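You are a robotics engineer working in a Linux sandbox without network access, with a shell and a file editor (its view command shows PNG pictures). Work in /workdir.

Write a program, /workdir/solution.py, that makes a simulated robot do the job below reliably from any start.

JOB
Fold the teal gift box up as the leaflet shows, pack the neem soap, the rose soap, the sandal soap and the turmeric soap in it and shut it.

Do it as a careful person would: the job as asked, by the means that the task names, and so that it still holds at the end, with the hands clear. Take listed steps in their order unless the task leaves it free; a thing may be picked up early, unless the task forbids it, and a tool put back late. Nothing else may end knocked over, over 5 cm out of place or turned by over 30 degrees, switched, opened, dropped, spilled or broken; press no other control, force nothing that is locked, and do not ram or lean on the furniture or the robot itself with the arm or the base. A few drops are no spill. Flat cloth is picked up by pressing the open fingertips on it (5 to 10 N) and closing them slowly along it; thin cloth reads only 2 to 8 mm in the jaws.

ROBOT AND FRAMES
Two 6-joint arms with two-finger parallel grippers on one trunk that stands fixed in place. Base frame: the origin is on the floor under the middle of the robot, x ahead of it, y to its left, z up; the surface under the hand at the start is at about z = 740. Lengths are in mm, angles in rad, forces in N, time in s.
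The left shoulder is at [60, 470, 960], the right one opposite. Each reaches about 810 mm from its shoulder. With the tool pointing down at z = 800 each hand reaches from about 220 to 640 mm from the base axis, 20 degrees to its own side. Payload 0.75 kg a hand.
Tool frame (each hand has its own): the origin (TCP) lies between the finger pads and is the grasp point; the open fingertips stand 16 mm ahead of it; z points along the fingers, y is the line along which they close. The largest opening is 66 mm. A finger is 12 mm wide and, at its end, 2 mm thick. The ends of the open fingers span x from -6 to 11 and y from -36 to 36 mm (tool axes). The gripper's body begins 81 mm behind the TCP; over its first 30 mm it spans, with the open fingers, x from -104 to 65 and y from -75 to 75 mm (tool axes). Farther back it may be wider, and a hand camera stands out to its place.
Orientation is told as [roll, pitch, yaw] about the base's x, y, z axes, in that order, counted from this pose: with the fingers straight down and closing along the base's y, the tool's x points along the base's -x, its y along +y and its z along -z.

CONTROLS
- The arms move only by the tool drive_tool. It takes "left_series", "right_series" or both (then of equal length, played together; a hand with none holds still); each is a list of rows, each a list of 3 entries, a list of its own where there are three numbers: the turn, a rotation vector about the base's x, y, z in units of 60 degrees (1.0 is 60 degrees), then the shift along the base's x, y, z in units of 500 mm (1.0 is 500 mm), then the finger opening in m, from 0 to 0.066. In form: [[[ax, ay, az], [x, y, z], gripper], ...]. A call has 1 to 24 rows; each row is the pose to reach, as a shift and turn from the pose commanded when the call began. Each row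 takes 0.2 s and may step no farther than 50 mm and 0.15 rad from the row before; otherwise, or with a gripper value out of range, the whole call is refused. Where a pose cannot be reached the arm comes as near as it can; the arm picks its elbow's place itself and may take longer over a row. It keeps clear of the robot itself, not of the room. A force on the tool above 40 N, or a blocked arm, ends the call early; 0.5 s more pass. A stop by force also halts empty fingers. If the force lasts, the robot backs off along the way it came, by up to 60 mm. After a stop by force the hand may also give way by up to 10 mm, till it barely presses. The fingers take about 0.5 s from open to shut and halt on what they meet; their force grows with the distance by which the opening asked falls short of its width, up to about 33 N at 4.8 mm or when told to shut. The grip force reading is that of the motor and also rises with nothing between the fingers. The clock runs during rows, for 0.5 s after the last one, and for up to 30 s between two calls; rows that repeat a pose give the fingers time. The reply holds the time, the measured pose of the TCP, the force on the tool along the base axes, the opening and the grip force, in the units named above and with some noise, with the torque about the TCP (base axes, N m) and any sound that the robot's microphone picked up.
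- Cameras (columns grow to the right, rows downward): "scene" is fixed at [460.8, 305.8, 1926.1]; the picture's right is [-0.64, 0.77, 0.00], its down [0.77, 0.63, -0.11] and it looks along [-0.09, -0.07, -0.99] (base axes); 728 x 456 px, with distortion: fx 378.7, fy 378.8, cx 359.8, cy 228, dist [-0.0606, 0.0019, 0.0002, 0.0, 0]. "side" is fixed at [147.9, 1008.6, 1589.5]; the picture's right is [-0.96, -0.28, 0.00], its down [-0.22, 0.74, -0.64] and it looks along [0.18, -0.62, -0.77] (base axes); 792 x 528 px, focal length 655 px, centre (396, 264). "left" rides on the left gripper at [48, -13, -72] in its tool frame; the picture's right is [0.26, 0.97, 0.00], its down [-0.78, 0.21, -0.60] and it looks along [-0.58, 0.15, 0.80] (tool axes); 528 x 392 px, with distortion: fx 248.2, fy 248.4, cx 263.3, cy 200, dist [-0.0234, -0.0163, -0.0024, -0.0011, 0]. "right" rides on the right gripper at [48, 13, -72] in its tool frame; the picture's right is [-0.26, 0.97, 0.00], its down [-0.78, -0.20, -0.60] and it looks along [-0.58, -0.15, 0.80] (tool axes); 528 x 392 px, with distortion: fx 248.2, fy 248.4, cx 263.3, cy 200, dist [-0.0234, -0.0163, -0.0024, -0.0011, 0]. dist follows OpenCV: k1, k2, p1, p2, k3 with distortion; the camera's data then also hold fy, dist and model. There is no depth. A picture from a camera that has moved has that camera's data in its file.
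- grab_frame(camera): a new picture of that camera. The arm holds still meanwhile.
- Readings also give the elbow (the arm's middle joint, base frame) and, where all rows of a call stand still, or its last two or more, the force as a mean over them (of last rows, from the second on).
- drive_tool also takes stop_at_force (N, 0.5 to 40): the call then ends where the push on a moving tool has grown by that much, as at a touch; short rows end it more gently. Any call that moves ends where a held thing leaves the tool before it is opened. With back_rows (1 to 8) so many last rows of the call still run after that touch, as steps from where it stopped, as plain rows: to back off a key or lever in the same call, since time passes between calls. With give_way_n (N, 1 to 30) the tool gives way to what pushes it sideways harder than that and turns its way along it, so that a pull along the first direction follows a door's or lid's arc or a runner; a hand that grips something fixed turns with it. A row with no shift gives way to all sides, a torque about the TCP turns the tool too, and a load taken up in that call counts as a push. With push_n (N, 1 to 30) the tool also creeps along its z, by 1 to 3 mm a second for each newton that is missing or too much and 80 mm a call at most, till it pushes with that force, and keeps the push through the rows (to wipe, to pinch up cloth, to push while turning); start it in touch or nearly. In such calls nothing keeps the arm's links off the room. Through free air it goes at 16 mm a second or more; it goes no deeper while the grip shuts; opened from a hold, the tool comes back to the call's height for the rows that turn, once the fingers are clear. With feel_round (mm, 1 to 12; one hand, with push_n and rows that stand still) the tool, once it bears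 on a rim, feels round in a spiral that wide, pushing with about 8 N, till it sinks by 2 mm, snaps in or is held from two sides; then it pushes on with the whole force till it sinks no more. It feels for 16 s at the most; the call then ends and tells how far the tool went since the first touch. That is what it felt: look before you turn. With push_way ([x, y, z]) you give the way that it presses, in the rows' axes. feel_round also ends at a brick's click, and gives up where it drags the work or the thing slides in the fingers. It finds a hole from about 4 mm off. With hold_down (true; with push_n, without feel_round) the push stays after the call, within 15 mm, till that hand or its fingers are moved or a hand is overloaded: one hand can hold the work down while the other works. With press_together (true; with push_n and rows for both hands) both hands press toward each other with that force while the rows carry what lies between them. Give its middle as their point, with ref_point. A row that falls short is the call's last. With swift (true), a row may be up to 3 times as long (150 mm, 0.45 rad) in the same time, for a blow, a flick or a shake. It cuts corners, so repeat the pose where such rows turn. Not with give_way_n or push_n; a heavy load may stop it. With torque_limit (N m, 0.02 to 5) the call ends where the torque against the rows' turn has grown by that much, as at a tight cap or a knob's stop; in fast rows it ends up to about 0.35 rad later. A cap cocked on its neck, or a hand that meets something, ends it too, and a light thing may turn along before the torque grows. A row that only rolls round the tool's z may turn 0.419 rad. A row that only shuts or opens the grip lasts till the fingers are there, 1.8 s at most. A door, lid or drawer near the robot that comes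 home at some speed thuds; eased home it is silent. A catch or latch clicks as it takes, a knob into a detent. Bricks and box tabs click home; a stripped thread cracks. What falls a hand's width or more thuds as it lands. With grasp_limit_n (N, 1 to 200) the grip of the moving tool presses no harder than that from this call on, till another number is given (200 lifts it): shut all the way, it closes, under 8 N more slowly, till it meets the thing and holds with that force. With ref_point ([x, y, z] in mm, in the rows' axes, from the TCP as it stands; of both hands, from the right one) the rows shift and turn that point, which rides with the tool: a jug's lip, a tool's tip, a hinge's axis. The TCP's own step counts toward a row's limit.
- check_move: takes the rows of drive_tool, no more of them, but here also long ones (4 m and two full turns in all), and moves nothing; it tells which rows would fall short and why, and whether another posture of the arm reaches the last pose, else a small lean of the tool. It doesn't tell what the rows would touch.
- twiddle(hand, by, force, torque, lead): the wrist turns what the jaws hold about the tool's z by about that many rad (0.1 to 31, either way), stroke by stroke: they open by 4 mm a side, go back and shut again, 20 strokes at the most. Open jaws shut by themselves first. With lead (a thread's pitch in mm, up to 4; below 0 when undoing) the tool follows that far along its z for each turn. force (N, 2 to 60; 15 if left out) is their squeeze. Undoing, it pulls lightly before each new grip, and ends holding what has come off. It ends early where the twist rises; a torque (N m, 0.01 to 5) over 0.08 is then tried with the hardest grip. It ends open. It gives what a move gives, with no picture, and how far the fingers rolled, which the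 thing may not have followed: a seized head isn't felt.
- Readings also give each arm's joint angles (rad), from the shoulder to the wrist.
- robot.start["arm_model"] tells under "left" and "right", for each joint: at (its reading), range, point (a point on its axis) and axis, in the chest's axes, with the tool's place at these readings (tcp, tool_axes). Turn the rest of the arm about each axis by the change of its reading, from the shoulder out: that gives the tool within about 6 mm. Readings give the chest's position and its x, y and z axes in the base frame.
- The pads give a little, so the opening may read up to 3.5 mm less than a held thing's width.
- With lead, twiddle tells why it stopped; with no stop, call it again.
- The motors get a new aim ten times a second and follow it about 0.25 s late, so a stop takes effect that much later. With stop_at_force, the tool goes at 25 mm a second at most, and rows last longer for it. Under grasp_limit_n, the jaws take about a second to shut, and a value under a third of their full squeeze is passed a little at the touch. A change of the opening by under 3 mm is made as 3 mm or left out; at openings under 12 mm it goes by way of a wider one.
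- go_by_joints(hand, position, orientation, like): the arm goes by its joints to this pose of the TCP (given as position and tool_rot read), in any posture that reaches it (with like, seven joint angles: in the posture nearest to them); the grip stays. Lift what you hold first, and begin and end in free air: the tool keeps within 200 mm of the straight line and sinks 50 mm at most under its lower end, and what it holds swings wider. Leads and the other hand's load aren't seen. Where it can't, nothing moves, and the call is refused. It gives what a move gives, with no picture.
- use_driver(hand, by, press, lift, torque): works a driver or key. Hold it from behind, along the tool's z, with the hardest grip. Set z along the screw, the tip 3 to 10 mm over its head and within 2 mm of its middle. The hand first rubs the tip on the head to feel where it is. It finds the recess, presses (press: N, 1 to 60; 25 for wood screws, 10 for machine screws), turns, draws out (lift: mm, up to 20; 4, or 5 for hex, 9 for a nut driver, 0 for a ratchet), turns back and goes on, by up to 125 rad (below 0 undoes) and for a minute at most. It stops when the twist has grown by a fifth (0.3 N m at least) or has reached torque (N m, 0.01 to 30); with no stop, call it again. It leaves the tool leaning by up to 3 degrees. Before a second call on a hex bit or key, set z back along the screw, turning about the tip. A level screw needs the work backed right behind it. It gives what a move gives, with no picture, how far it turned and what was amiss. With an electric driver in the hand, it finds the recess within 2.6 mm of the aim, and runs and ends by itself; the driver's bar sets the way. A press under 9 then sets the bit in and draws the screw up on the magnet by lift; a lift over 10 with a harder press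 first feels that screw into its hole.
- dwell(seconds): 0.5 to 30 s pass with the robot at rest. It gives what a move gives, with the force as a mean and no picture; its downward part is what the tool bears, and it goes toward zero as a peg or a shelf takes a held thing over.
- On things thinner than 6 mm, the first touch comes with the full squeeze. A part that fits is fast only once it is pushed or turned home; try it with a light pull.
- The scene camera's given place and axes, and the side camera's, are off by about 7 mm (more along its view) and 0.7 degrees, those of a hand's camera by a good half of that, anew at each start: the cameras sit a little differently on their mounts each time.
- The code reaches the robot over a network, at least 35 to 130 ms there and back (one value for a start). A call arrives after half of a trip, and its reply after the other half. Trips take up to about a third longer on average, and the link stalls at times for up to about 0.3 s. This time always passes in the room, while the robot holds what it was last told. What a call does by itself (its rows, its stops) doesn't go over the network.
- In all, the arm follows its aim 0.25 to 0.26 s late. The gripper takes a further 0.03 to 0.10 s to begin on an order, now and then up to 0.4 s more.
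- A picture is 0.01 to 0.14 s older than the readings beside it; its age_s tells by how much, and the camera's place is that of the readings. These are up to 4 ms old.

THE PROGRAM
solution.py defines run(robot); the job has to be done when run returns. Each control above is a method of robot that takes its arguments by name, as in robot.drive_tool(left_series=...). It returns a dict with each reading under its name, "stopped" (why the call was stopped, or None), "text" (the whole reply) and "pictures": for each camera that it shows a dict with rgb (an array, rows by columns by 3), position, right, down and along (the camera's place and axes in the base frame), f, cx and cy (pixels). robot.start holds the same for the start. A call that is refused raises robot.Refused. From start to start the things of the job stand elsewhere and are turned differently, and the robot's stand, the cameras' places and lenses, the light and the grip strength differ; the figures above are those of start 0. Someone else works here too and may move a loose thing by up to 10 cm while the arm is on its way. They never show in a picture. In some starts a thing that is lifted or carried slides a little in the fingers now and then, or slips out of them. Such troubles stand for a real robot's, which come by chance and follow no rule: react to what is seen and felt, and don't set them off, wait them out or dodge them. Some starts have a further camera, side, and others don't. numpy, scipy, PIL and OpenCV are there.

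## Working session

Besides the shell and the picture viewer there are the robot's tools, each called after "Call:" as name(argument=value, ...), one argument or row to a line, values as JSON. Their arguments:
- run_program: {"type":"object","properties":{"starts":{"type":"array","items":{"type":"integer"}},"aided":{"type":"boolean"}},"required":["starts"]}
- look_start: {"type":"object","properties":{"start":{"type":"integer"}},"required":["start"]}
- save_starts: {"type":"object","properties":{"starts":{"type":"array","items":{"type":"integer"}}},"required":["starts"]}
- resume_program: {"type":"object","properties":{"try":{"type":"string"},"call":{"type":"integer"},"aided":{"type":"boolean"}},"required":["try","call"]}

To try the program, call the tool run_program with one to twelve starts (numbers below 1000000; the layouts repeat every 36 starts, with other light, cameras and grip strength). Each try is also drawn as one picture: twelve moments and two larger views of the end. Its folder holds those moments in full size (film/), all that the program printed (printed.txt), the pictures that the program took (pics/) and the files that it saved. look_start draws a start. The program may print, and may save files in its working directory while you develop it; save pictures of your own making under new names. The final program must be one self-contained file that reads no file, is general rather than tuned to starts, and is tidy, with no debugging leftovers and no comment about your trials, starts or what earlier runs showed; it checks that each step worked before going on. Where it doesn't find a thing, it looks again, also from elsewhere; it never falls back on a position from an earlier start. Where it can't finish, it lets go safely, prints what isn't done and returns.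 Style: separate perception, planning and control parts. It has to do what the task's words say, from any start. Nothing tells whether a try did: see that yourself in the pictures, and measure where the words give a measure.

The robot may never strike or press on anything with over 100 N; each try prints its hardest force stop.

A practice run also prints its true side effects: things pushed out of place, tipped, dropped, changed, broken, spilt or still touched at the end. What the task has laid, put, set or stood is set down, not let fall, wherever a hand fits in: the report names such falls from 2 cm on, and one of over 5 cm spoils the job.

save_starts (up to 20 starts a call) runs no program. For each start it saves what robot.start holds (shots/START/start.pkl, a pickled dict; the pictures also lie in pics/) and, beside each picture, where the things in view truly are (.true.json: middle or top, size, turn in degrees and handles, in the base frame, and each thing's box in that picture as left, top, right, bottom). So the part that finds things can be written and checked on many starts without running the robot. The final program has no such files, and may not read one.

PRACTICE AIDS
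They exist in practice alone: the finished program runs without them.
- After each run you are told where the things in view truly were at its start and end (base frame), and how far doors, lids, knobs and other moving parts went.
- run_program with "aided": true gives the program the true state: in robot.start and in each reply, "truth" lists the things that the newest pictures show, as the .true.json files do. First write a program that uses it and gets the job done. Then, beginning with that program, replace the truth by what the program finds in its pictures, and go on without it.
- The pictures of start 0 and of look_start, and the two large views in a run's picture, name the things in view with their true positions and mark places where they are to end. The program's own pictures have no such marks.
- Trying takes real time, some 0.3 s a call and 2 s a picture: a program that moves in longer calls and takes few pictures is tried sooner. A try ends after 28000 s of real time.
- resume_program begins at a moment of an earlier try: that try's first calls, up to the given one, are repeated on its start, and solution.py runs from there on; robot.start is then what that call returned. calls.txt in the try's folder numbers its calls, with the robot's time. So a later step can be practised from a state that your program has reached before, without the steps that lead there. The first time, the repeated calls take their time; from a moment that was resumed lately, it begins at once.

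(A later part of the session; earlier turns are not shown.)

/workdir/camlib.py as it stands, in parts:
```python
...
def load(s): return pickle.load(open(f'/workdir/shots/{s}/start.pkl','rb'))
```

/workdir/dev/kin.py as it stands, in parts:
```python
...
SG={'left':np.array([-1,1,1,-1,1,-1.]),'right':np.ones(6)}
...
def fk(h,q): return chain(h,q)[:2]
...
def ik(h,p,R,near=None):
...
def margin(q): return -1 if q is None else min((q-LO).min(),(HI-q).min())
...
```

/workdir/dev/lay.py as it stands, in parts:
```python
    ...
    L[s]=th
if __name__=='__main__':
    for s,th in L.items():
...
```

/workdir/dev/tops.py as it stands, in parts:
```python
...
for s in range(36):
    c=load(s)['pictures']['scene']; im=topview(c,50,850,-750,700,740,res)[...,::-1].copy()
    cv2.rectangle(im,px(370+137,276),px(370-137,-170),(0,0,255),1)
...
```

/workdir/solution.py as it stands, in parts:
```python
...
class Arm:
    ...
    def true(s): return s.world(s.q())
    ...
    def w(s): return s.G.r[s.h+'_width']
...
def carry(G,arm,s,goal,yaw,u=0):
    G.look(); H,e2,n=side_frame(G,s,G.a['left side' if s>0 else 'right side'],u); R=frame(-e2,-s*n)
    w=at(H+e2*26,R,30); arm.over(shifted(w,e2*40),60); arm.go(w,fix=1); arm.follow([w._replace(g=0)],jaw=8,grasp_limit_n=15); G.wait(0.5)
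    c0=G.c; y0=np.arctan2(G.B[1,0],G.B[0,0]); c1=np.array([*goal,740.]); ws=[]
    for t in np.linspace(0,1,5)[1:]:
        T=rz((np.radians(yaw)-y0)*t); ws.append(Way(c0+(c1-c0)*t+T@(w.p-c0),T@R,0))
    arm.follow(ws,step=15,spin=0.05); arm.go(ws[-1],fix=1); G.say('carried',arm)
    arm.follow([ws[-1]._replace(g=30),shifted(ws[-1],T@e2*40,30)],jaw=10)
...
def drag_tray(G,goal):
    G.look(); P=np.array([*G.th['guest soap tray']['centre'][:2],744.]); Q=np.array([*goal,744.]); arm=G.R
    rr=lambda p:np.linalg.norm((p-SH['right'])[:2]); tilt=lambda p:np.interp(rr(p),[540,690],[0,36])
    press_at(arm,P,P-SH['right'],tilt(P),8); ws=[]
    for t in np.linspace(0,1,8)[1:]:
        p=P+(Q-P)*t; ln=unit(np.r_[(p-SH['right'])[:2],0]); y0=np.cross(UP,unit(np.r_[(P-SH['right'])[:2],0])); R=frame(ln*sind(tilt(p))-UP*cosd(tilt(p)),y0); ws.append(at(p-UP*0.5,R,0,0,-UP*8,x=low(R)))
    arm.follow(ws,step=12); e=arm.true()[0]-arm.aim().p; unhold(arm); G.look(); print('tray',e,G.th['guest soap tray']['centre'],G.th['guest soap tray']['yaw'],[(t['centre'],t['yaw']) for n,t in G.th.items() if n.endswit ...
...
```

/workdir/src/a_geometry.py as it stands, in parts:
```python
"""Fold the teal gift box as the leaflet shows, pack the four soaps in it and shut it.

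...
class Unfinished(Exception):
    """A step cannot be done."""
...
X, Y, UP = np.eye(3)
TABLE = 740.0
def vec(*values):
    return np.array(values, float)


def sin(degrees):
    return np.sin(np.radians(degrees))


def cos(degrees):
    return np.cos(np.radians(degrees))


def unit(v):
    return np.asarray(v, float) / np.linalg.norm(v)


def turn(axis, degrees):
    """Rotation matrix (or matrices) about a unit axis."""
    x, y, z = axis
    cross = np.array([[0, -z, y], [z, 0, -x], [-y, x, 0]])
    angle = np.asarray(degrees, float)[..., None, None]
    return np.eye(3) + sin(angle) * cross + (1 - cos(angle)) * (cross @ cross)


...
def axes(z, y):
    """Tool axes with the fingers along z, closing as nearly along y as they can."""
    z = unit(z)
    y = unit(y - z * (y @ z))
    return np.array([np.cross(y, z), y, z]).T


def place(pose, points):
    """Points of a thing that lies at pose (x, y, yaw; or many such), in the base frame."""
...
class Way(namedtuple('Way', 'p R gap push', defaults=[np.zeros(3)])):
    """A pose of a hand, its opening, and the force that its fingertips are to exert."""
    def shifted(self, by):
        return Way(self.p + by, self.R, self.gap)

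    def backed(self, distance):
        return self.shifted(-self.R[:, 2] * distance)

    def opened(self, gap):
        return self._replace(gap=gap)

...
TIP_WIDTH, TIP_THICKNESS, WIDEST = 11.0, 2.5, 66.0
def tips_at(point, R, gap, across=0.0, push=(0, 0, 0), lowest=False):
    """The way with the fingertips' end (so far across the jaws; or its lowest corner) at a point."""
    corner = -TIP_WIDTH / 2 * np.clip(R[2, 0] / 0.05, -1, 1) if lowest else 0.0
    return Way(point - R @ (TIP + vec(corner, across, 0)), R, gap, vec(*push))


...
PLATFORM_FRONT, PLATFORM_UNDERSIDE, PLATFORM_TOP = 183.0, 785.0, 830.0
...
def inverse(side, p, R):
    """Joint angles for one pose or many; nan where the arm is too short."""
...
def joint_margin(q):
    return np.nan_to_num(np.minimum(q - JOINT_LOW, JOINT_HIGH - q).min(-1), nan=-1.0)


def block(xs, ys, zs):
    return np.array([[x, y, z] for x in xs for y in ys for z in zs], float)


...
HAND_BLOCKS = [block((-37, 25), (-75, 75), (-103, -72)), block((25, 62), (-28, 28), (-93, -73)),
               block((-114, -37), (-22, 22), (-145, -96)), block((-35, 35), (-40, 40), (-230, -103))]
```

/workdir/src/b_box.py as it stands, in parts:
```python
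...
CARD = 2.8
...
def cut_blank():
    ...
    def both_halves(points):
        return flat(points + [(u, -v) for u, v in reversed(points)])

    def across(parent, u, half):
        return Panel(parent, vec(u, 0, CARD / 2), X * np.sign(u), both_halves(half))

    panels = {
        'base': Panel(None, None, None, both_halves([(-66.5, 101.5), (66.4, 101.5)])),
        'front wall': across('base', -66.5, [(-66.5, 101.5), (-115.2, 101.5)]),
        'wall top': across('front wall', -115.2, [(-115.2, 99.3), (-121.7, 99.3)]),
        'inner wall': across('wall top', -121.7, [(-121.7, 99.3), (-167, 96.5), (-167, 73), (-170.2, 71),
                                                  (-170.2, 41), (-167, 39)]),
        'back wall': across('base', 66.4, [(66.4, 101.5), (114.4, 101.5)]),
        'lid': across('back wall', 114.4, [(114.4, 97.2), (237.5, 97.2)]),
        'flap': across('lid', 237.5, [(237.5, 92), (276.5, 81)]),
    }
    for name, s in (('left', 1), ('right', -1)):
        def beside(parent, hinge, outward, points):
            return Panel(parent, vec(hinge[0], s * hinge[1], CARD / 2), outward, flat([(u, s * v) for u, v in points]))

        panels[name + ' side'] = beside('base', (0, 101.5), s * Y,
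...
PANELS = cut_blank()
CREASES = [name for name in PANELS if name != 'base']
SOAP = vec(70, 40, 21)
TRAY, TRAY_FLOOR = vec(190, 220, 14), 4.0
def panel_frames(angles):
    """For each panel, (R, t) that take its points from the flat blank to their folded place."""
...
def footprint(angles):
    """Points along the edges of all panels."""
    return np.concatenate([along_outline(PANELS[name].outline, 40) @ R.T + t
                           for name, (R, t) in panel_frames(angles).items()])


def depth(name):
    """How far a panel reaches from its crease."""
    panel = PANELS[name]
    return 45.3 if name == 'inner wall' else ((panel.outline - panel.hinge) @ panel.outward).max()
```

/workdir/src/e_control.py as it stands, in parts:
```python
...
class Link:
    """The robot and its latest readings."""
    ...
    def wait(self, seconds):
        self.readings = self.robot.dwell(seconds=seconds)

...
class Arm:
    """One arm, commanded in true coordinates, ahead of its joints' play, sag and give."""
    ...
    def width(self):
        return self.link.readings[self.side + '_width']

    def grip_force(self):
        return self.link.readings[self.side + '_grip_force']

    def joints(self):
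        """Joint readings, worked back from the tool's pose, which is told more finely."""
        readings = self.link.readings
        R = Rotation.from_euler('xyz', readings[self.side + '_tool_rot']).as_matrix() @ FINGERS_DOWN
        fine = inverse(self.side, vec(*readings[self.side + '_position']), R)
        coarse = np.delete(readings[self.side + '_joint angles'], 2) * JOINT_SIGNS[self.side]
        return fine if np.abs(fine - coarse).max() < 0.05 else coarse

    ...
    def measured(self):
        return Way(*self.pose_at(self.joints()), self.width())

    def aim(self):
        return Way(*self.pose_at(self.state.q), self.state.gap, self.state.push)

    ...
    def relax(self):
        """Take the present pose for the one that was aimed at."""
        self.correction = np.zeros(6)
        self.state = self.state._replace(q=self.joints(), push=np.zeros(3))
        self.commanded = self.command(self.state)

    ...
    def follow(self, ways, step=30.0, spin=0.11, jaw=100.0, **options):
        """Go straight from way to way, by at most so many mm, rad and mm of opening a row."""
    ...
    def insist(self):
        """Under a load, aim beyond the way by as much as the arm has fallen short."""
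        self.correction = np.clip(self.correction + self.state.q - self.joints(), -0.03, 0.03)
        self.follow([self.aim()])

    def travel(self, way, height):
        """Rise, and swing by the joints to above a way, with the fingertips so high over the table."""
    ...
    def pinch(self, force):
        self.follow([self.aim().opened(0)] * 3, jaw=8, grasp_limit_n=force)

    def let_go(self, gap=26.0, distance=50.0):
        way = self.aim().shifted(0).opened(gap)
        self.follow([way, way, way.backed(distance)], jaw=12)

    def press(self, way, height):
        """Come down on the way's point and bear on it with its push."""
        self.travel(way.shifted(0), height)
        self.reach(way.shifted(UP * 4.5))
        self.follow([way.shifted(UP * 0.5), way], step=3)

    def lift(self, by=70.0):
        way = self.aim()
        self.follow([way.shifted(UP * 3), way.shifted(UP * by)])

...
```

```bash
cd /workdir/src; cat > d_plan.py <<'EOF'


# ======================================================================================
# Planning: the hands' ways in the frame of the box, and where box and tray should lie
# ======================================================================================

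class Lever:
    """Folds a panel that lies on the table with one hand: one finger (the heel) presses the card
    behind the crease, and the hand tips over it while the other (the toe) pushes the panel."""
    PRESS, TILT = 17.0, 45.0

    def __init__(self, name, along, flip):
        panel = PANELS[name]
        self.outward, self.flip = panel.outward, flip
        self.axis = np.cross(panel.outward, UP)
        setback = 3.3 if name == 'inner wall' else 0.0   # it bends together with the wall's top
        self.hinge = panel.hinge * (1, 1, 0) + self.axis * along - panel.outward * setback
        self.depth = depth(name) + setback

    def way(self, behind, tilt, gap, height=None):
        """The heel so far behind the crease: pressing, or at a height over the card."""
        R = turn(self.axis, tilt) @ axes(-UP, self.flip * self.outward)
        heel = self.hinge - self.outward * (behind + TIP_THICKNESS) + UP * (CARD + (-0.5 if height is None else height))
        return tips_at(heel, R, gap, -self.flip * (gap / 2 + TIP_THICKNESS), -UP * self.PRESS * (height is None))

    def keys(self):
        return [self.way(12, 0, WIDEST), self.way(12, 25, 60), self.way(12, 47, 50), self.way(38, self.TILT, 10)]

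    def gap(self, behind, tilt, angle):
        """The opening at which the toe has the panel at an angle."""
        e, ahead = behind + TIP_THICKNESS, angle - tilt
        on_edge = (e * cos(tilt) + self.depth * cos(ahead) + CARD / 2 * sin(ahead) - TIP_THICKNESS
                   - 0.098 * (self.depth * sin(ahead) - e * sin(tilt)))
        if ahead <= 70:
            return on_edge
        return max(on_edge, (e * sin(angle) + CARD / 2 * (1 - cos(angle))) / sin(ahead) - TIP_THICKNESS)

    def carried_to(self, behind, tilt, start, share=1.0):
        """The panel's angle where its edge stays on one spot of the toe."""
        height = self.depth * sin(start) + share * (behind + TIP_THICKNESS) * sin(tilt)
        return tilt + np.degrees(np.arcsin(min(height / self.depth, sin(75))))

    def prising(self, behind, first_tilt, width):
        """Lifts the edge of a flat panel, which is squeezed between the fingers at this width."""
        actual = width - self.depth + 1
        return [self.way(behind, tilt, width + self.gap(actual, tilt, self.carried_to(actual, tilt, 0))
                         - self.gap(actual, 0, 0)).opened(20)
                for tilt in np.r_[first_tilt + vec(0.7, 1.7, 3), np.linspace(5, 47, 15)]]

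    def bending(self, behind, start, goal):
        """Takes a panel whose edge is off the table as far towards the goal as one stroke can."""
        goal = min(goal, 88 + self.TILT + np.degrees(np.arcsin(behind * cos(self.TILT) / self.depth)))
        stroke = [(tilt, min(self.carried_to(behind, tilt, start - 2, 0.85), goal))
                  for tilt in np.linspace(0, self.TILT, 10)]
        if stroke[-1][1] - self.TILT > 40:
            stroke += [(self.TILT, angle) for angle in np.linspace(stroke[-1][1], goal, 6)[1:]]
        return [self.way(behind, tilt, self.gap(behind, tilt, angle)) for tilt, angle in stroke]


def grip_on(name, angles, u, v, approach, flip, gap=0.0):
    """The way that pinches a panel at (u, v), the fingers pointing along approach, as in the flat blank."""
    R, t = panel_frames(angles)[name]
    return tips_at(R @ vec(u, v, CARD / 2) + t, R @ axes(approach, flip * UP), gap)


def sign(name):
    return 1 if name.startswith('left') else -1


def ear_ways(name, angles, flip, stops):
    s, panel = sign(name), PANELS[name]
    u = panel.hinge[0] + panel.outward[0] * 37
    return [grip_on(name, {**angles, name: stop}, u, s * 126, -s * Y, flip) for stop in stops]


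def holding_way(u, v, lean, flip):
    """Shut fingers press the card down, the hand leaning so far towards the lid."""
    return tips_at(vec(u, v, CARD - 0.5), axes(vec(-sin(lean), 0, -cos(lean)), flip * X), 0, push=-16 * UP, lowest=True)


def wall_raising_ways(angles, flip):
    """Lifts the front wall by the inner wall, which stands on it, and eases it half way back."""
    start, top = angles['front wall'], 52.0

    def way(wall, hand):
        bent = {**angles, 'front wall': wall, 'inner wall': angles['inner wall'] + hand - (wall - start)}
        return grip_on('inner wall', bent, -144.7, 0, X, flip)

    hand = min(0.6 * (top - start), 115 - start - angles['wall top'] - angles['inner wall'])
    return ([way(start + (top - start) * t, hand * t) for t in np.linspace(0, 1, 9)],
            [way(wall, hand) for wall in np.linspace(top, 0.45 * top, 5)[1:]])


class Roller:
    """Open jaws astride the front wall: the outer finger stands it up, the inner one tucks the inner wall in."""
    TILT = 38.0

    def __init__(self, flip):
        self.flip = flip

    def way(self, inward, height, tilt, gap):
        """The outer fingertip so far inward of the front wall's crease, and so high."""
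        R = axes(vec(sin(tilt), 0, -cos(tilt)), -self.flip * X)
        return tips_at(PANELS['front wall'].hinge + vec(inward, 0, height), R, gap, self.flip * gap / 2)

    def behind_wall(self, wall):
        return self.way(-56 * cos(wall) - 10, max(4, 40 * sin(wall) - 10), 12, WIDEST)

    def standing(self, wall):
        arc = [self.way(-40 * cos(a) - 1.4, 40 * sin(a) - 1.4 * cos(a), 25, WIDEST) for a in np.linspace(wall + 8, 90, 8)]
        return ([self.behind_wall(wall).shifted(X * 16)] + arc
                + [self.way(1, 40, 25, WIDEST), self.way(1, 40, self.TILT, WIDEST)])

    def tucking(self):
        return [self.way(1, *row) for row in ((40, self.TILT, 38), (39, 15, 35), (32, 5, 31), (24, 0, 25), (18, 0, 16))]

    def keys(self):
        return [self.behind_wall(18), self.way(1, 40, self.TILT, WIDEST), self.way(1, 14, 0, 8)]


# Where the soaps go (u, v), and how far off their middle they are held so that the fingers miss the ears.
SOAP_PLACES = [(-16, 41, 0), (-16, -41, 0), (34, 41, -15), (34, -41, 15)]
SOAP_GRIP_DEPTH = 12.0


def soap_way(point, yaw, flip, gap):
    """Fingers down across a soap whose underside's middle is at the point, its length along yaw."""
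    return tips_at(point + UP * (SOAP[2] - SOAP_GRIP_DEPTH), axes(-UP, flip * turn(UP, yaw) @ Y), gap)


def lid_raising_ways(angles, wing, flip):
    """Lifts lid and back wall by a wing, and eases them back."""
    start = vec(angles['back wall'], angles['lid'])
    poses = np.r_[np.linspace(start, (72, 24), 12), np.linspace((72, 24), (40, 10), 5)[1:]]
    ways = [grip_on(wing, {**angles, 'back wall': wall, 'lid': lid}, 163, sign(wing) * 116,
                    unit(-X - sign(wing) * Y), flip) for wall, lid in poses]
    return ways[:12], ways[12:]


def lid_pushing_way(wall, lid, flip, off=0.0):
    """Fingertips on (or so far off) the outside of the lid, near its flap."""
    R, t = panel_frames({**dict.fromkeys(CREASES, 0.0), 'back wall': wall, 'lid': lid})['lid']
    lean = np.interp(wall + lid, (90, 170), (45, 15))
    hand = axes(vec(-sin(lean), 0, -cos(lean)), flip * Y)
    return tips_at(R @ vec(218, 0, -off - 2) + t, hand, 40)


def lid_closing_ways(angles, flip):
    start = vec(angles['back wall'], angles['lid'])
    stops = np.r_[np.linspace(start, (80, 50), 10), np.linspace((80, 50), (80, 88), 8)[1:], [(85, 89), (90, 90)]]
    return [lid_pushing_way(*start, flip, 30)] + [lid_pushing_way(wall, lid, flip) for wall, lid in stops]


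Option = namedtuple('Option', 'side ways choice farthest', defaults=[900.0])   # one manner of doing a step
HAND_POINTS = np.concatenate(HAND_BLOCKS)


def outside(points, pose, size):
    """How far points lie outside a rectangle at a pose (or at many, one to each row of points)."""
    pose = np.asarray(pose, float)
    local = (points - place(pose, np.zeros((1, 3)))) @ turn(UP, pose[..., 2])
    return (np.abs(local[..., :2]) - size[:2] / 2).max(-1)


class Planner:
    """Judges steps by the joint travel and the room that they leave to spare, and finds places for them."""
    ENOUGH, AMPLE = 0.09, 0.22

    def __init__(self, room):
        self.room = room

    def off_stand(self, points):
        return np.maximum(self.room.stand[0] - points[..., 0], self.room.stand[1] - points[..., 1])

    def on_table(self, points):
        return np.minimum(points[..., 0] - self.room.near, points[..., 1] - self.room.right)

    def comfort(self, option, poses):
        poses = np.atleast_2d(poses)
        worst = np.full(len(poses), 1.0)
        for way in option.ways:
            p, R = place(poses, way.p), turn(UP, poses[:, 2]) @ way.R
            q = inverse(option.side, p, R)
            hand = p[:, None] + HAND_POINTS @ np.swapaxes(R, 1, 2)
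            off_platform = np.maximum(hand[..., 0] - PLATFORM_FRONT, hand[..., 2] - PLATFORM_TOP)
            spare = [np.minimum(off_platform, self.off_stand(hand)).min(1) - 5,
                     option.farthest - np.linalg.norm((p - SHOULDER[option.side])[:, :2], axis=1)]
            if way.push.any():
                spare.append(self.on_table(p) - way.gap / 2)
            worst = np.minimum.reduce([worst, joint_margin(q), np.nan_to_num(q[:, 4] - 0.22), np.min(spare, 0) / 120])
        return worst

    def choose(self, options, pose):
        """The easiest of the options with the box where it is, or None."""
        ease = [self.comfort(option, pose)[0] for option in options]
        return options[int(np.argmax(ease))] if max(ease) >= self.ENOUGH else None

    def clearance(self, poses, angles, trays):
        """Of the box at these poses, from trays, leaflet, the robot's platform and the table's edges."""
        poses, edges = np.atleast_2d(poses), footprint(angles)
        points = place(poses, edges)
        high = points[:, edges[:, 2] > PLATFORM_UNDERSIDE - TABLE - 8, 0]
        spare = [self.off_stand(points).min(1) - 10, self.on_table(poses) - 50,
                 high.min(1, initial=999) - PLATFORM_FRONT]
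        return np.min(spare + [outside(points, tray, TRAY).min(1) for tray in trays], 0)

    def box_place(self, steps, angles, trays, usual, turnable=True):
        """A pose near the usual one at which each step has an easy option, and nothing is in the way."""
        yaws = usual[2] + (np.arange(-40, 41, 5) if turnable else np.zeros(1))
        poses = block(np.arange(270, 461, 10), np.arange(-110, 331, 10), yaws)
        clear = self.clearance(poses, angles, trays)
        keep = clear >= min(12, clear.max())
        poses, clear = poses[keep], clear[keep]
        ease = np.min([np.max([self.comfort(option, poses) for option in options], 0) for options in steps], 0)
        away = np.linalg.norm((poses - usual) * (1, 1, 3), axis=1)
        return poses[np.argmax(1500 * np.minimum(ease, self.AMPLE) + 3 * np.minimum(clear, 25) - away)]

    def carrying(self, box, goal, trays):
        """A grip on a standing wall, and the poses through which it takes the box towards the goal."""
        angles, grips = box.angles, []
        for flip in (1, -1):
            for wall in ('left side', 'right side'):
                if angles[wall] > 55:
                    grips += [grip_on(wall, angles, u, sign(wall) * 127.5, -sign(wall) * Y, flip) for u in (-32, 0, 32)]
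        t = np.linspace(0, 1, 13)
        early, late = np.minimum(2 * t, 1), np.maximum(2 * t - 1, 0)
        paths = [box.pose + (goal - box.pose) * np.c_[shift, shift, spin]
                 for shift, spin in ((t, t), (early, t), (t, late), (t, early), (late, t))]
        path = max(paths, key=lambda poses: min(8, self.clearance(poses[1:], angles, trays).min()))
        options = [Option(side, [grip, grip.backed(50)], None) for side in SHOULDER for grip in grips]
        ease = np.array([np.minimum.accumulate(self.comfort(option, path)) for option in options])
        for option, row in zip(options, ease):   # the wrist cannot pass the end of its roll on the way
            ways = [option.ways[0].placed(pose) for pose in path]
            roll = inverse(option.side, np.array([w.p for w in ways]), np.array([w.R for w in ways]))[:, 5]
            row[1:][np.cumsum(np.abs(np.diff(roll)) > 2) > 0] = -1
        count = int((ease.max(0) >= 0.05).sum())
        if count < 2:
            raise Unfinished('no hand can move the box')
        return options[int(np.argmax(ease[:, count - 1]))], path[:count]

    def tray_places(self, tray, boxes):
        """Places to which the right hand can slide the tray, and their clearance from boxes (pose, angles)."""
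        poses = block(np.arange(310, 721, 10), np.arange(-480, 0, 10), [tray[2]])
        poses = poses[(self.on_table(poses) >= 70) & (np.linalg.norm(poses[:, :2] - SHOULDER['right'][:2], axis=1) < 690)]
        points = np.concatenate([place(pose, footprint(angles)) for pose, angles in boxes])
        return poses, outside(points, poses, TRAY).min(1)


def tray_way(pose, yaw_of_hand):
    """Shut fingers press on the middle of the tray, leaning outwards as far as the reach demands."""
    outward = (vec(*pose[:2], 0) - SHOULDER['right']) * (1, 1, 0)
    lean = np.interp(np.linalg.norm(outward), (540, 690), (0, 36))
    R = axes(unit(outward) * sin(lean) - UP * cos(lean), turn(UP, yaw_of_hand) @ Y)
    return tips_at(vec(*pose[:2], TABLE + TRAY_FLOOR - 0.5), R, 0, push=-8 * UP, lowest=True)
EOF
cat > f_job.py <<'EOF'


# ======================================================================================
# The job
# ======================================================================================

FLIPS = (1, -1)
EARS = {'right': ('right front ear', 'left front ear'), 'left': ('right back ear', 'left back ear')}
OTHER = {'left': 'right', 'right': 'left'}
# Poses of the box that suit the stages of the work.
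FOR_RIGHT_SIDE, FOR_FRONT, FOR_SOAPS = vec(355, -25, 25), vec(345, -30, 95), vec(335, -10, 85)
FOR_RIGHT_WING, FOR_LEFT_WING, FOR_LID = vec(340, -10, 112), vec(345, -5, 72), vec(330, 60, 75)


class Job:
    def __init__(self, robot):
        self.link = Link(robot)
        self.arms = {side: Arm(self.link, side) for side in SHOULDER}
        self.eyes = Eyes(self.link, self.arms)
        self.box = self.eyes.box
        self.parked = set()

    # ---- Getting ready for a step

    def take(self, side, alone=True):
        """The arm for a step; the other one gets out of its way."""
        if alone:
            self.park(OTHER[side])
        self.parked.discard(side)
        return self.arms[side]

    def park(self, *sides):
        for side in sides:
            if side not in self.parked:
                self.arms[side].park()
                self.parked.add(side)

    def placed(self, ways):
        return [way.placed(self.box.pose) for way in ways]

    def trays(self):
        return [self.eyes.tray]

    def ready(self, steps, usual, angles=None, also_clear_of=()):
        """An option for each of the steps; the box is moved first where that is needed."""
        angles = {**self.box.angles, **(angles or {})}
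        trays = self.trays() + list(also_clear_of)
        for attempt in range(4):
            chosen = [self.planner.choose(options, self.box.pose) for options in steps]
            if None not in chosen and self.planner.clearance(self.box.pose, angles, trays)[0] > (4, 0, 0, -5)[attempt]:
                return chosen
            if max(self.box.angles['left side'], self.box.angles['right side']) > 55:
                self.carry(self.planner.box_place(steps, angles, trays, usual))
            else:
                self.slide(self.planner.box_place(steps, angles, trays, self.box.pose, turnable=False))
        raise Unfinished('the box cannot be brought within reach')

    def slide(self, goal):
        """Drags the flat blank under a pressing finger."""
        options = [Option(side, [holding_way(u, v, 0, flip)], None)
                   for side in SHOULDER for flip in FLIPS for u, v in ((40, 50), (40, -50), (150, 50), (150, -50))]
        option = max(options, key=lambda o: self.planner.comfort(o, [self.box.pose, goal]).min())
        arm, way = self.take(option.side), option.ways[0]._replace(push=-6 * UP)
        arm.press(way.placed(self.box.pose), 60)
        arm.follow([way.placed(goal)], step=12)
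        arm.lift()
        self.box.pose = goal
        self.eyes.look(option.side)

    def carry(self, goal):
        """Moves the box over the table by one of its sides."""
        option, path = self.planner.carrying(self.box, goal, self.trays())
        arm = self.take(option.side)
        self.grip(arm, option.ways[0], 25)
        arm.follow([option.ways[0].placed(pose) for pose in path], step=15, spin=0.07)
        arm.let_go()
        self.box.pose = path[-1]
        self.eyes.look(option.side)
        trace('carried', option.side, goal, self.box.pose)

    def grip(self, arm, way, force):
        way = way.placed(self.box.pose).opened(30)
        arm.travel(way.backed(45), 70)
        arm.reach(way)
        arm.pinch(force)

    def slide_tray(self, goal, via=()):
        arm, here = self.take('right'), self.eyes.tray
        yaw = np.degrees(np.arctan2(*(here[:2] - SHOULDER['right'][:2])[::-1]))
        arm.press(tray_way(here, yaw), 80)
        stops = [here, *via, goal]
        arm.follow([tray_way(pose, yaw) for a, b in zip(stops, stops[1:]) for pose in np.linspace(a, b, 6)[1:]], step=12)
        arm.lift()
        self.eyes.tray = goal
        self.eyes.look_at_tray()
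        trace('tray', goal, self.eyes.tray)

    # ---- The steps

    def look_round(self):
        self.park('left', 'right')
        self.planner = Planner(self.eyes.survey())
        self.home = self.eyes.tray.copy()

    def make_room(self):
        flat, sides_up = dict.fromkeys(CREASES, 0.0), {**dict.fromkeys(CREASES, 0.0), 'left side': 90, 'right side': 90}
        boxes = [(FOR_RIGHT_SIDE, flat)] + [(pose, sides_up) for pose in np.linspace(FOR_RIGHT_SIDE, FOR_FRONT, 6)]
        poses, clear = self.planner.tray_places(self.eyes.tray, boxes)
        goal = poses[np.argmax(20 * np.minimum(clear, 35) - np.linalg.norm(poses - self.eyes.tray, axis=1))]
        self.slide_tray(goal, [vec(self.eyes.tray[0], *goal[1:])])

    def angle(self, name):
        return self.box.angles[name] + (self.box.angles['wall top'] if name == 'inner wall' else 0)

    def fold(self, name, side, usual, least):
        """Creases a panel beyond upright, till it stands at the least angle by itself."""
        reach = {'side': 35, 'wall': 15, 'wing': 12, 'flap': 40}[name[-4:]]
        levers = [Lever(name, along, flip) for along in (-reach, 0, reach) for flip in FLIPS]
        options = [Option(side, lever.keys(), lever, 500) for lever in levers]
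        for _ in range(10):
            trace(name, self.angle(name), self.box.pose)
            if self.angle(name) >= least:
                return
            lever = self.ready([options], usual, {name: 90})[0].choice
            arm = self.take(side)
            try:
                if self.angle(name) < 11:
                    self.prise(arm, lever, self.angle(name))
                else:
                    self.bend(arm, lever, self.angle(name))
            except Blocked as why:
                trace('blocked', why)
                arm.let_go(WIDEST)
            self.eyes.look(side, name)
        raise Unfinished(f'the {name} does not stay up')

    def land(self, arm, lever, behind, tilt, gap):
        arm.press(lever.way(behind, tilt, gap).placed(self.box.pose), 65)

    def leave(self, arm, lever, behind, tilt):
        """Frees the panel while the heel still holds the card, and draws back."""
        arm.state = arm.state._replace(gap=arm.width())
        arm.follow(self.placed([lever.way(behind, tilt, WIDEST)]), jaw=8)
        way = lever.way(behind, tilt, WIDEST, 3)
        arm.follow(self.placed([way, way.backed(25), lever.way(behind, 15, WIDEST, 60)]), step=20)

    def prise(self, arm, lever, angle):
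        behind, tilt = 12, -3 if angle < 2.5 else 0
        gap = lever.depth + behind + 4
        self.land(arm, lever, behind, tilt, gap)
        arm.follow(self.placed([lever.way(behind, tilt, gap - 4.5).opened(20)]), grasp_limit_n=11)
        self.link.wait(0.5)
        trace('  closed', arm.width() - lever.depth)
        if arm.width() < lever.depth + 1:   # the toe has slipped over the edge
            return self.leave(arm, lever, behind, 0)
        arm.follow(self.placed(lever.prising(behind, tilt, arm.width())))
        self.link.wait(4)
        trace('  tilted', arm.width())
        self.leave(arm, lever, behind, 47)

    def bend(self, arm, lever, angle):
        behind = min(0.78 * lever.depth, WIDEST - 5 - lever.depth * cos(angle))
        self.land(arm, lever, behind, 0, WIDEST - 1)
        arm.follow(self.placed(lever.bending(behind, angle, 165)), jaw=4, grasp_limit_n=16)
        self.link.wait(4)
        peek(self, '  bent')
        self.leave(arm, lever, behind, lever.TILT)

    def fold_sides(self):
        self.fold('left side', 'left', self.box.pose, 82)
        self.fold('right side', 'right', FOR_RIGHT_SIDE, 82)

    def ear_options(self, name, side):
        return [Option(side, ear_ways(name, self.box.angles, flip, np.linspace(0, 155, 5)), flip) for flip in FLIPS]

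    def holding_options(self, side, u, lean):
        return [Option(side, [holding_way(u, v, lean, flip)], None) for flip in FLIPS for v in ((0,) if 0 < u < 60 else (-30, 0, 30))]

    def hold(self, option):
        arm = self.take(option.side, alone=False)
        arm.press(option.ways[0].placed(self.box.pose), 80)
        return arm

    def fold_ears(self):
        steps = {side: [self.ear_options(name, side) for name in names] for side, names in EARS.items()}
        holds = {'right': self.holding_options('left', 185, 20), 'left': self.holding_options('right', -145, -25)}
        self.ready([*steps['right'], *steps['left'], *holds.values()], FOR_FRONT)
        for side, names in EARS.items():
            for _ in range(3):
                todo = [name for name in names if self.box.angles[name] < 76]
                if not todo:
                    break
                hold, *options = self.ready([holds[side]] + [self.ear_options(name, side) for name in todo], FOR_FRONT)
                self.park(side)
                holder = self.hold(hold)
                for name, option in zip(todo, options):
                    self.fold_ear(self.take(side, alone=False), name, option.choice)
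                holder.lift()
            else:
                raise Unfinished('the ears do not stay in')

    def fold_ear(self, arm, name, flip):
        def ways(start, end):
            return ear_ways(name, self.box.angles, flip, np.linspace(start, end, int(abs(end - start) / 8) + 2))

        start = self.box.angles[name]
        self.grip(arm, ways(start, 155)[0], 25)
        arm.follow(self.placed(ways(start, 155)[1:]), spin=0.145)
        self.link.wait(3)
        arm.follow(self.placed(ways(155, 92)[1:]), spin=0.145)
        arm.let_go()
        self.eyes.look(arm.side, name)
        trace(name, self.box.angles[name], self.box.angles[PANELS[name].parent], self.box.pose)

    def front_is_locked(self):
        return self.box.angles['front wall'] > 80 and self.angle('inner wall') > 165

    def fold_front(self):
        self.fold('inner wall', 'right', FOR_FRONT, 88)
        keep(self, 'creased')
        for _ in range(4):
            hold, raising, rolling = self.ready([
                self.holding_options('left', 35, 40),
                [Option('right', wall_raising_ways(self.box.angles, flip)[0][::4], flip) for flip in FLIPS],
                [Option('right', Roller(flip).keys(), Roller(flip)) for flip in FLIPS]], FOR_FRONT)
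            self.park('right')
            holder, arm = self.hold(hold), self.take('right', alone=False)
            try:
                if self.box.angles['front wall'] < 14:
                    self.raise_wall(arm, raising.choice)
                self.roll_in(arm, rolling.choice)
            except Blocked as why:
                trace('blocked', why)
                arm.let_go(WIDEST)
            self.park('right')
            holder.lift()
            self.eyes.look('left', 'inner wall')
            peek(self, 'front')
            if self.front_is_locked():
                return
            stop()
        raise Unfinished('the inner wall does not lock')

    def raise_wall(self, arm, flip):
        up, back = wall_raising_ways(self.box.angles, flip)
        self.grip(arm, up[0], 20)
        arm.follow(self.placed(up[1:]))
        self.link.wait(2)
        arm.follow(self.placed(back))
        arm.let_go()
        self.eyes.look(arm.side, 'front wall')
        peek(self, 'raised')

    def roll_in(self, arm, roller):
        wall = self.box.angles['front wall']
        start = roller.behind_wall(wall).placed(self.box.pose)
        arm.travel(start, 100)
        arm.reach(start)
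        arm.follow(self.placed(roller.standing(wall)), step=10)
        arm.insist()
        peek(self, 'standing', arm)
        for way in roller.tucking():
            arm.follow(self.placed([way]), jaw=3, step=4, spin=0.06, grasp_limit_n=12)
            peek(self, 'tuck', arm)
        arm.follow(self.placed([roller.way(1, 14, 0, 8).opened(0)] * 3), grasp_limit_n=200)
        peek(self, 'click', arm)
        arm.relax()
        arm.let_go(24, 60)

    def pack_soaps(self):
        places = [[Option('right', [soap_way(vec(u, v + off, CARD), 90, flip, 44)], flip) for flip in FLIPS]
                  for u, v, off in SOAP_PLACES]
        poses, clear = self.planner.tray_places(self.eyes.tray, [(FOR_SOAPS, self.box.angles)])
        near = np.linalg.norm(poses[:, :2] - SHOULDER['right'][:2], axis=1) < 490
        goal = poses[near][np.argmax((20 * np.minimum(clear, 25) - np.linalg.norm(poses - self.eyes.tray, axis=1))[near])]
        chosen = self.ready(places, FOR_SOAPS, also_clear_of=[goal])
        if np.linalg.norm(goal - self.eyes.tray) > 25:
            self.slide_tray(goal)
        for (u, v, off), option in zip(SOAP_PLACES, chosen):
            self.pack_soap(self.eyes.loose_soaps()[0], option.ways[0], off)

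    def pack_soap(self, soap, down, off):
        arm, down = self.take('right'), down.placed(self.box.pose)
        length_in_hand = np.sign((turn(UP, self.box.pose[2]) @ Y) @ down.R[:, 0])
        picks = [soap_way(soap[:3] * (1, 1, 0) + UP * (TABLE + TRAY_FLOOR), soap[2], flip, 56) for flip in FLIPS]
        pick = min(picks, key=lambda way: abs(inverse('right', way.p, way.R)[5]))
        pick = Way(pick.p + pick.R[:, 0] * off * length_in_hand, pick.R, pick.gap)
        arm.travel(pick, 60)
        arm.reach(pick)
        arm.pinch(14)
        trace('soap', arm.width())
        arm.travel(down.opened(0), 72)
        arm.reach(down.shifted(UP * 25).opened(0))
        arm.follow([down.opened(0)], step=10)
        arm.follow([down.opened(45)] * 2 + [down.opened(45).backed(60)])

    def fold_lid_edges(self):
        self.fold('right wing', 'left', FOR_RIGHT_WING, 80)
        self.fold('left wing', 'left', FOR_LEFT_WING, 80)
        self.fold('flap', 'left', FOR_LEFT_WING, 84)

    def shut_lid(self):
        raising, closing = self.ready([
            [Option('left', lid_raising_ways(self.box.angles, wing, flip)[0][::3] , (wing, flip))
             for wing in ('left wing', 'right wing') for flip in FLIPS],
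            [Option('left', lid_closing_ways({'back wall': 38, 'lid': 7}, flip)[::4], flip) for flip in FLIPS]],
            FOR_LID, also_clear_of=[self.home])
        arm = self.take('left')
        up, back = lid_raising_ways(self.box.angles, *raising.choice)
        self.grip(arm, up[0], 20)
        arm.follow(self.placed(up[1:]), step=15)
        self.link.wait(3)
        peek(self, 'lid up', arm)
        arm.follow(self.placed(back), step=15)
        arm.let_go()
        self.eyes.look('left', 'lid')
        peek(self, 'lid rests')
        keep(self, 'lidup')
        ways = self.placed(lid_closing_ways(self.box.angles, closing.choice))
        arm.travel(ways[0].shifted(UP * 60), 190)
        arm.reach(ways[0])
        for part in (ways[1:6], ways[6:11], ways[11:15], ways[15:18], ways[18:]):
            arm.follow(part, step=8)
            peek(self, 'closing', arm)
        arm.follow([ways[-1].shifted(-UP * 4)], step=2)
        peek(self, 'pressed', arm)
        arm.lift()
        peek(self, 'shut')
EOF
cat > z_dev.py <<'EOF'


# ---- development only
import os, pickle, types
np.set_printoptions(linewidth=220, suppress=True, precision=0)
Room = namedtuple('Room', 'near right stand')
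MOCK = lambda r: type(r).__name__ == 'Mock'
NAMES = {n: 'teal gift box ' + n.replace('wing', 'lid wing').replace('flap', 'lid flap') for n in CREASES}
def trace(*a): print(*[round(float(x), 1) if isinstance(x, (float, np.floating)) else x for x in a])
class Counting:
    def __init__(s, robot): s.robot, s.n, s.start, s.last = robot, 0, robot.start, ''
    def __getattr__(s, name):
        def call(**kw):
            r = getattr(s.robot, name)(**kw); s.n += 1
            if name == 'drive_tool':
                t = [l for l in r['text'].split('\n') if any(w in l.lower() for w in ('click', 'thud', 'sound', 'crack', 'reach'))]
                if t or (r['stopped'] and 'left the tool' not in r['stopped']): print('  !!', s.n, (r['stopped'] or '')[:90], t)
            return r
        return call
def truth(link, cam='scene'):
    return {t['name']: t for t in link.robot.grab_frame(camera=cam)['truth']}
def peek(job, tag, arm=None):
    th = truth(job.link); b = th.get('teal gift box', {}); o = ''
    if arm: o = f"err {turn(UP, -job.box.pose[2]) @ (arm.measured().p - arm.aim().p)} w {arm.width()}/{arm.state.gap:.0f} grip {arm.grip_force()}"
    now = {n: th[f]['now'] for n, f in NAMES.items() if f in th}; seen = job.__dict__.setdefault('shown', {})
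    print(job.link.robot.n, tag, o, '|', *[int(v) for v in b.get('centre', [])], b.get('yaw', -90) + 90, ' '.join(''.join(w[0] for w in n.split()) + f'={v:.0f}' for n, v in now.items() if abs(v - seen.get(n, 0)) > 1.5))
    seen.update({n: v for n, v in now.items() if abs(v - seen.get(n, 0)) > 1.5})
class Stop(Exception): pass
def stop(): raise Stop
def keep(job, name):
    arms = {k: {f: tuple(v) if f == 'state' else v for f, v in a.__dict__.items() if f != 'link'} for k, a in job.arms.items()}
    pickle.dump((job.link.robot.n, arms, job.box.pose, job.box.angles, job.eyes.tray, job.home, tuple(job.planner.room), job.parked), open(name + '.pkl', 'wb')); print('KEPT', name, job.link.robot.n)
def restore(job, path):
    job.link.robot.n, arms, job.box.pose, job.box.angles, job.eyes.tray, job.home, room, job.parked = pickle.load(open(f'/workdir/runs/{path}.pkl', 'rb'))
    job.planner = Planner(Room(*room))
    for k, d in arms.items(): job.arms[k].__dict__.update(d); job.arms[k].state = Arm.State(*d['state'])
    if MOCK(job.link.robot.robot): job.link.robot.robot.restore(job)
EOF
cat > y_true.py <<'EOF'
class Eyes:
    """True state instead of perception."""
    def __init__(s, link, arms):
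        s.link, s.arms = link, arms; s.box = types.SimpleNamespace(pose=vec(0, 0, 0), angles=dict.fromkeys(CREASES, 0.0))
        arms['left'].offsets, arms['right'].offsets = vec(-0.2, 4.6, -10.7, -13.8, -2.5, -27) / 1000, vec(7.3, 4.8, -4.3, -32.9, 12.7, 14) / 1000
        arms['left'].shift, arms['right'].shift = vec(0, 0, 0.5), vec(0, 0, 0.3)
    def look(s, side=None, name=None):
        if MOCK(s.link.robot.robot): return s.link.robot.robot.look(s, name)
        s.th = th = truth(s.link)
        if side and ('teal gift box' not in th or (name and NAMES[name] not in th)): th.update(truth(s.link, side))
        s.box.angles.update({n: th[f]['now'] for n, f in NAMES.items() if f in th})
        if 'teal gift box' in th: b = th['teal gift box']; s.box.pose = vec(*b['centre'][:2], (b['yaw'] + 180) % 360 - 90)
        if 'guest soap tray' in th: t = th['guest soap tray']; s.tray = vec(*t['centre'][:2], t['yaw'])
    def look_at_tray(s): s.look()
    def survey(s):
        s.look(); x, y, _ = s.box.pose; return Room(x - 165, y - 560, (x + 130, y + 230))
    def loose_soaps(s):
        s.look()
        if MOCK(s.link.robot.robot): return [s.tray + (45, 50, 0)]
        return [vec(*t['centre'][:2], t['yaw']) for n, t in s.th.items() if n.endswith(' soap') and outside(vec(*t['centre'])[None], s.box.pose, vec(133, 203))[0] > 0]
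EOF
cat > mock.py <<'EOF'
import os,sys,pickle,json,glob,runpy,numpy as np
sys.path.insert(0,'/workdir/dev')
import kin as K
from scipy.spatial.transform import Rotation as Rot
class Mock:
    class Refused(Exception): pass
    def __init__(s,n):
        s.start=pickle.load(open(f'/workdir/shots/{n}/start.pkl','rb')); s.th={}
        for f in glob.glob(f'/workdir/shots/{n}/pics/*.true.json'):
            for t in json.load(open(f))['things']: s.th[t['name']]=t
        s.r=dict(s.start); s.r['text']=''; s.t=0; s.calls=0; s.q={h:K.joints(s.r,h) for h in K.SH}; s.first=True; s.gap=99
    def restore(s,job):
        s.first=False
        for h,a in job.arms.items(): s.put(h,a.commanded)
        job.link.readings=dict(s.r)
    def look(s,eyes,name):
        b=eyes.box; a=b.angles
        if s.first:
            t=s.th['teal gift box']; b.pose=np.array([*t['centre'][:2],t['yaw']+90.]); s.first=False
            c=np.mean([v['centre'] for n,v in s.th.items() if n.endswith(' soap')] or [[430,b.pose[1]-340,0]],0); t=s.th.get('guest soap tray',{'centre':c,'yaw':45}); eyes.tray=np.array([*t['centre'][:2],t['yaw']],float)
        if name is None: return
        if 'ear' in name: a[name]=87
        elif name=='front wall': a[name]=22
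        elif name=='lid': a.update({'back wall':38,'lid':7}) if a['lid']<5 else a.update({'back wall':90,'lid':90})
        elif name=='inner wall' and a['front wall']>10: a.update({'front wall':90,'wall top':90,name:90})
        else: a[name]=24 if a[name]<11 else 44 if a[name]<30 else 75 if a[name]<60 else 92
    def put(s,h,q):
        s.q[h]=q; p,R=K.fk(h,q); s.r[h+'_position']=p; s.r[h+'_tool_rot']=Rot.from_matrix(R@K.R0).as_euler('xyz'); s.r[h+'_joint angles']=np.insert(q*K.SG[h],2,0)
    def hull(s,h):
        grid=lambda xs,ys,zs:np.array([[x,y,z] for x in np.linspace(*xs) for y in np.linspace(*ys) for z in np.linspace(*zs)])
        if not hasattr(s,'H'): s.H=np.r_[grid((-37,25,4),(-75,75,9),(-72,-103,3)),grid((40,62,2),(-28,28,4),(-73,-93,2)),grid((-114,-40,5),(-22,22,3),(-96,-145,4)),grid((-35,35,4),(-40,40,4),(-103,-230,7)),grid((-15,15,2),(-40,40,3),(16,-60,4))]
        p,R=K.fk(h,s.q[h]); return p+s.H@R.T
    def drive_tool(s,**kw):
        from scipy.spatial import cKDTree
        for h in K.SH:
            ser=kw.get(h+'_series')
            if not ser: continue
            assert len(ser)<=24
            p0,R0=K.fk(h,s.q[h]); lp,lR=p0,R0; o='left' if h=='right' else 'right'; T=cKDTree(s.hull(o)); worst=[99,99]
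            for a,d,g in ser:
                p=p0+np.array(d)*500; R=Rot.from_rotvec(np.array(a)*np.pi/3).as_matrix()@R0
                assert np.linalg.norm(p-lp)<50 and Rot.from_matrix(R@lR.T).magnitude()<0.15 and 0<=g<=0.066,(p-lp,Rot.from_matrix(R@lR.T).magnitude(),g)
                q=K.ik(h,p,R,s.q[h])
                if K.margin(q)<0: print('MOCK out of reach',h,p,q); continue
                s.put(h,q); lp,lR=p,R; s.r[h+'_width']=max(g*1000,55) if kw.get('grasp_limit_n')==11 else g*1000; P=s.hull(h)
                worst=np.minimum(worst,[T.query(P,distance_upper_bound=60)[0].min(),np.maximum(P[:,0]-183,P[:,2]-830).min()])
            if worst[0]<18 or worst[1]<4: print('MOCK close',h,p,worst)
            n=len(ser)
        s.t+=0.5+0.2*n; s.calls+=1; s.r['time']=s.t; return dict(s.r)
    def dwell(s,seconds): assert 0.5<=seconds<=30; s.t+=seconds; return dict(s.r)
    def grab_frame(s,camera): return {'pictures':s.r['pictures'],'truth':[],'text':''}
if __name__=='__main__':
    os.chdir('/tmp')
    for n in sys.argv[1:]:
        m=Mock(int(n)); runpy.run_path('/workdir/solution.py')['run'](m); print('mock ok',n,m.calls,'calls',round(m.t),'s')
EOF
cat > x_run.py <<'EOF'
def run(robot):
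    job = Job(Counting(robot))
    try:
        job.look_round(); job.make_room(); job.fold_sides(); keep(job, 'sides')
        job.fold_ears(); keep(job, 'ears')
        job.fold_front(); keep(job, 'front')
        job.pack_soaps(); keep(job, 'packed')
        job.fold_lid_edges(); keep(job, 'edges')
        job.shut_lid()
    except Stop: print('stopped')
EOF
cat > mk.sh <<'EOF'
#!/bin/sh
cd /workdir/src; cat a_geometry.py b_box.py d_plan.py e_control.py f_job.py z_dev.py y_true.py ${1:-x_run.py} > ../solution.py
EOF
chmod +x mk.sh; ./mk.sh; time python3 mock.py 9 2>&1 | grep -v "^[0-9]\|^  " | cut -c1-140
```

```text
tray [ 470. -380.  167.] [ 470. -380.  167.]
left side 0.0 [342.  49.  -5.]
left side 24 [342.  49.  -5.]
left side 44 [342.  49.  -5.]
left side 75 [342.  49.  -5.]
left side 92 [342.  49.  -5.]
right side 0.0 [342.  49.  -5.]
carried left [360. -60.  25.] [360. -60.  25.]
right side 24 [360. -60.  25.]
right side 44 [360. -60.  25.]
right side 75 [360. -60.  25.]
right side 92 [360. -60.  25.]
KEPT sides 90
carried left [350. -20.  95.] [350. -20.  95.]
right front ear 87 92 [350. -20.  95.]
left front ear 87 92 [350. -20.  95.]
right back ear 87 92 [350. -20.  95.]
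left back ear 87 92 [350. -20.  95.]
KEPT ears 142
inner wall 0.0 [350. -20.  95.]
carried right [330. -70. 100.] [330. -70. 100.]
inner wall 24.0 [330. -70. 100.]
inner wall 44.0 [330. -70. 100.]
inner wall 75.0 [330. -70. 100.]
inner wall 92.0 [330. -70. 100.]
KEPT creased 186
carried right [340. -30.  90.] [340. -30.  90.]
KEPT front 228
soap 0.0
soap 0.0
soap 0.0
soap 0.0
KEPT packed 268
right wing 0.0 [340. -30.  90.]
carried left [350. -10. 107.] [350. -10. 107.]
right wing 24 [350. -10. 107.]
right wing 44 [350. -10. 107.]
right wing 75 [350. -10. 107.]
right wing 92 [350. -10. 107.]
left wing 0.0 [350. -10. 107.]
carried left [330.   0.  67.] [330.   0.  67.]
left wing 24 [330.   0.  67.]
left wing 44 [330.   0.  67.]
left wing 75 [330.   0.  67.]
left wing 92 [330.   0.  67.]
flap 0.0 [330.   0.  67.]
carried right [330. -10.  72.] [330. -10.  72.]
flap 24 [330. -10.  72.]
flap 44 [330. -10.  72.]
flap 75 [330. -10.  72.]
flap 92 [330. -10.  72.]
KEPT edges 401
carried right [360. -40.  85.] [360. -40.  85.]
Traceback (most recent call last):
<run_path>.Blocked: out of reach
real	0m20.099s
user	0m13.200s
sys	0m2.030s
```

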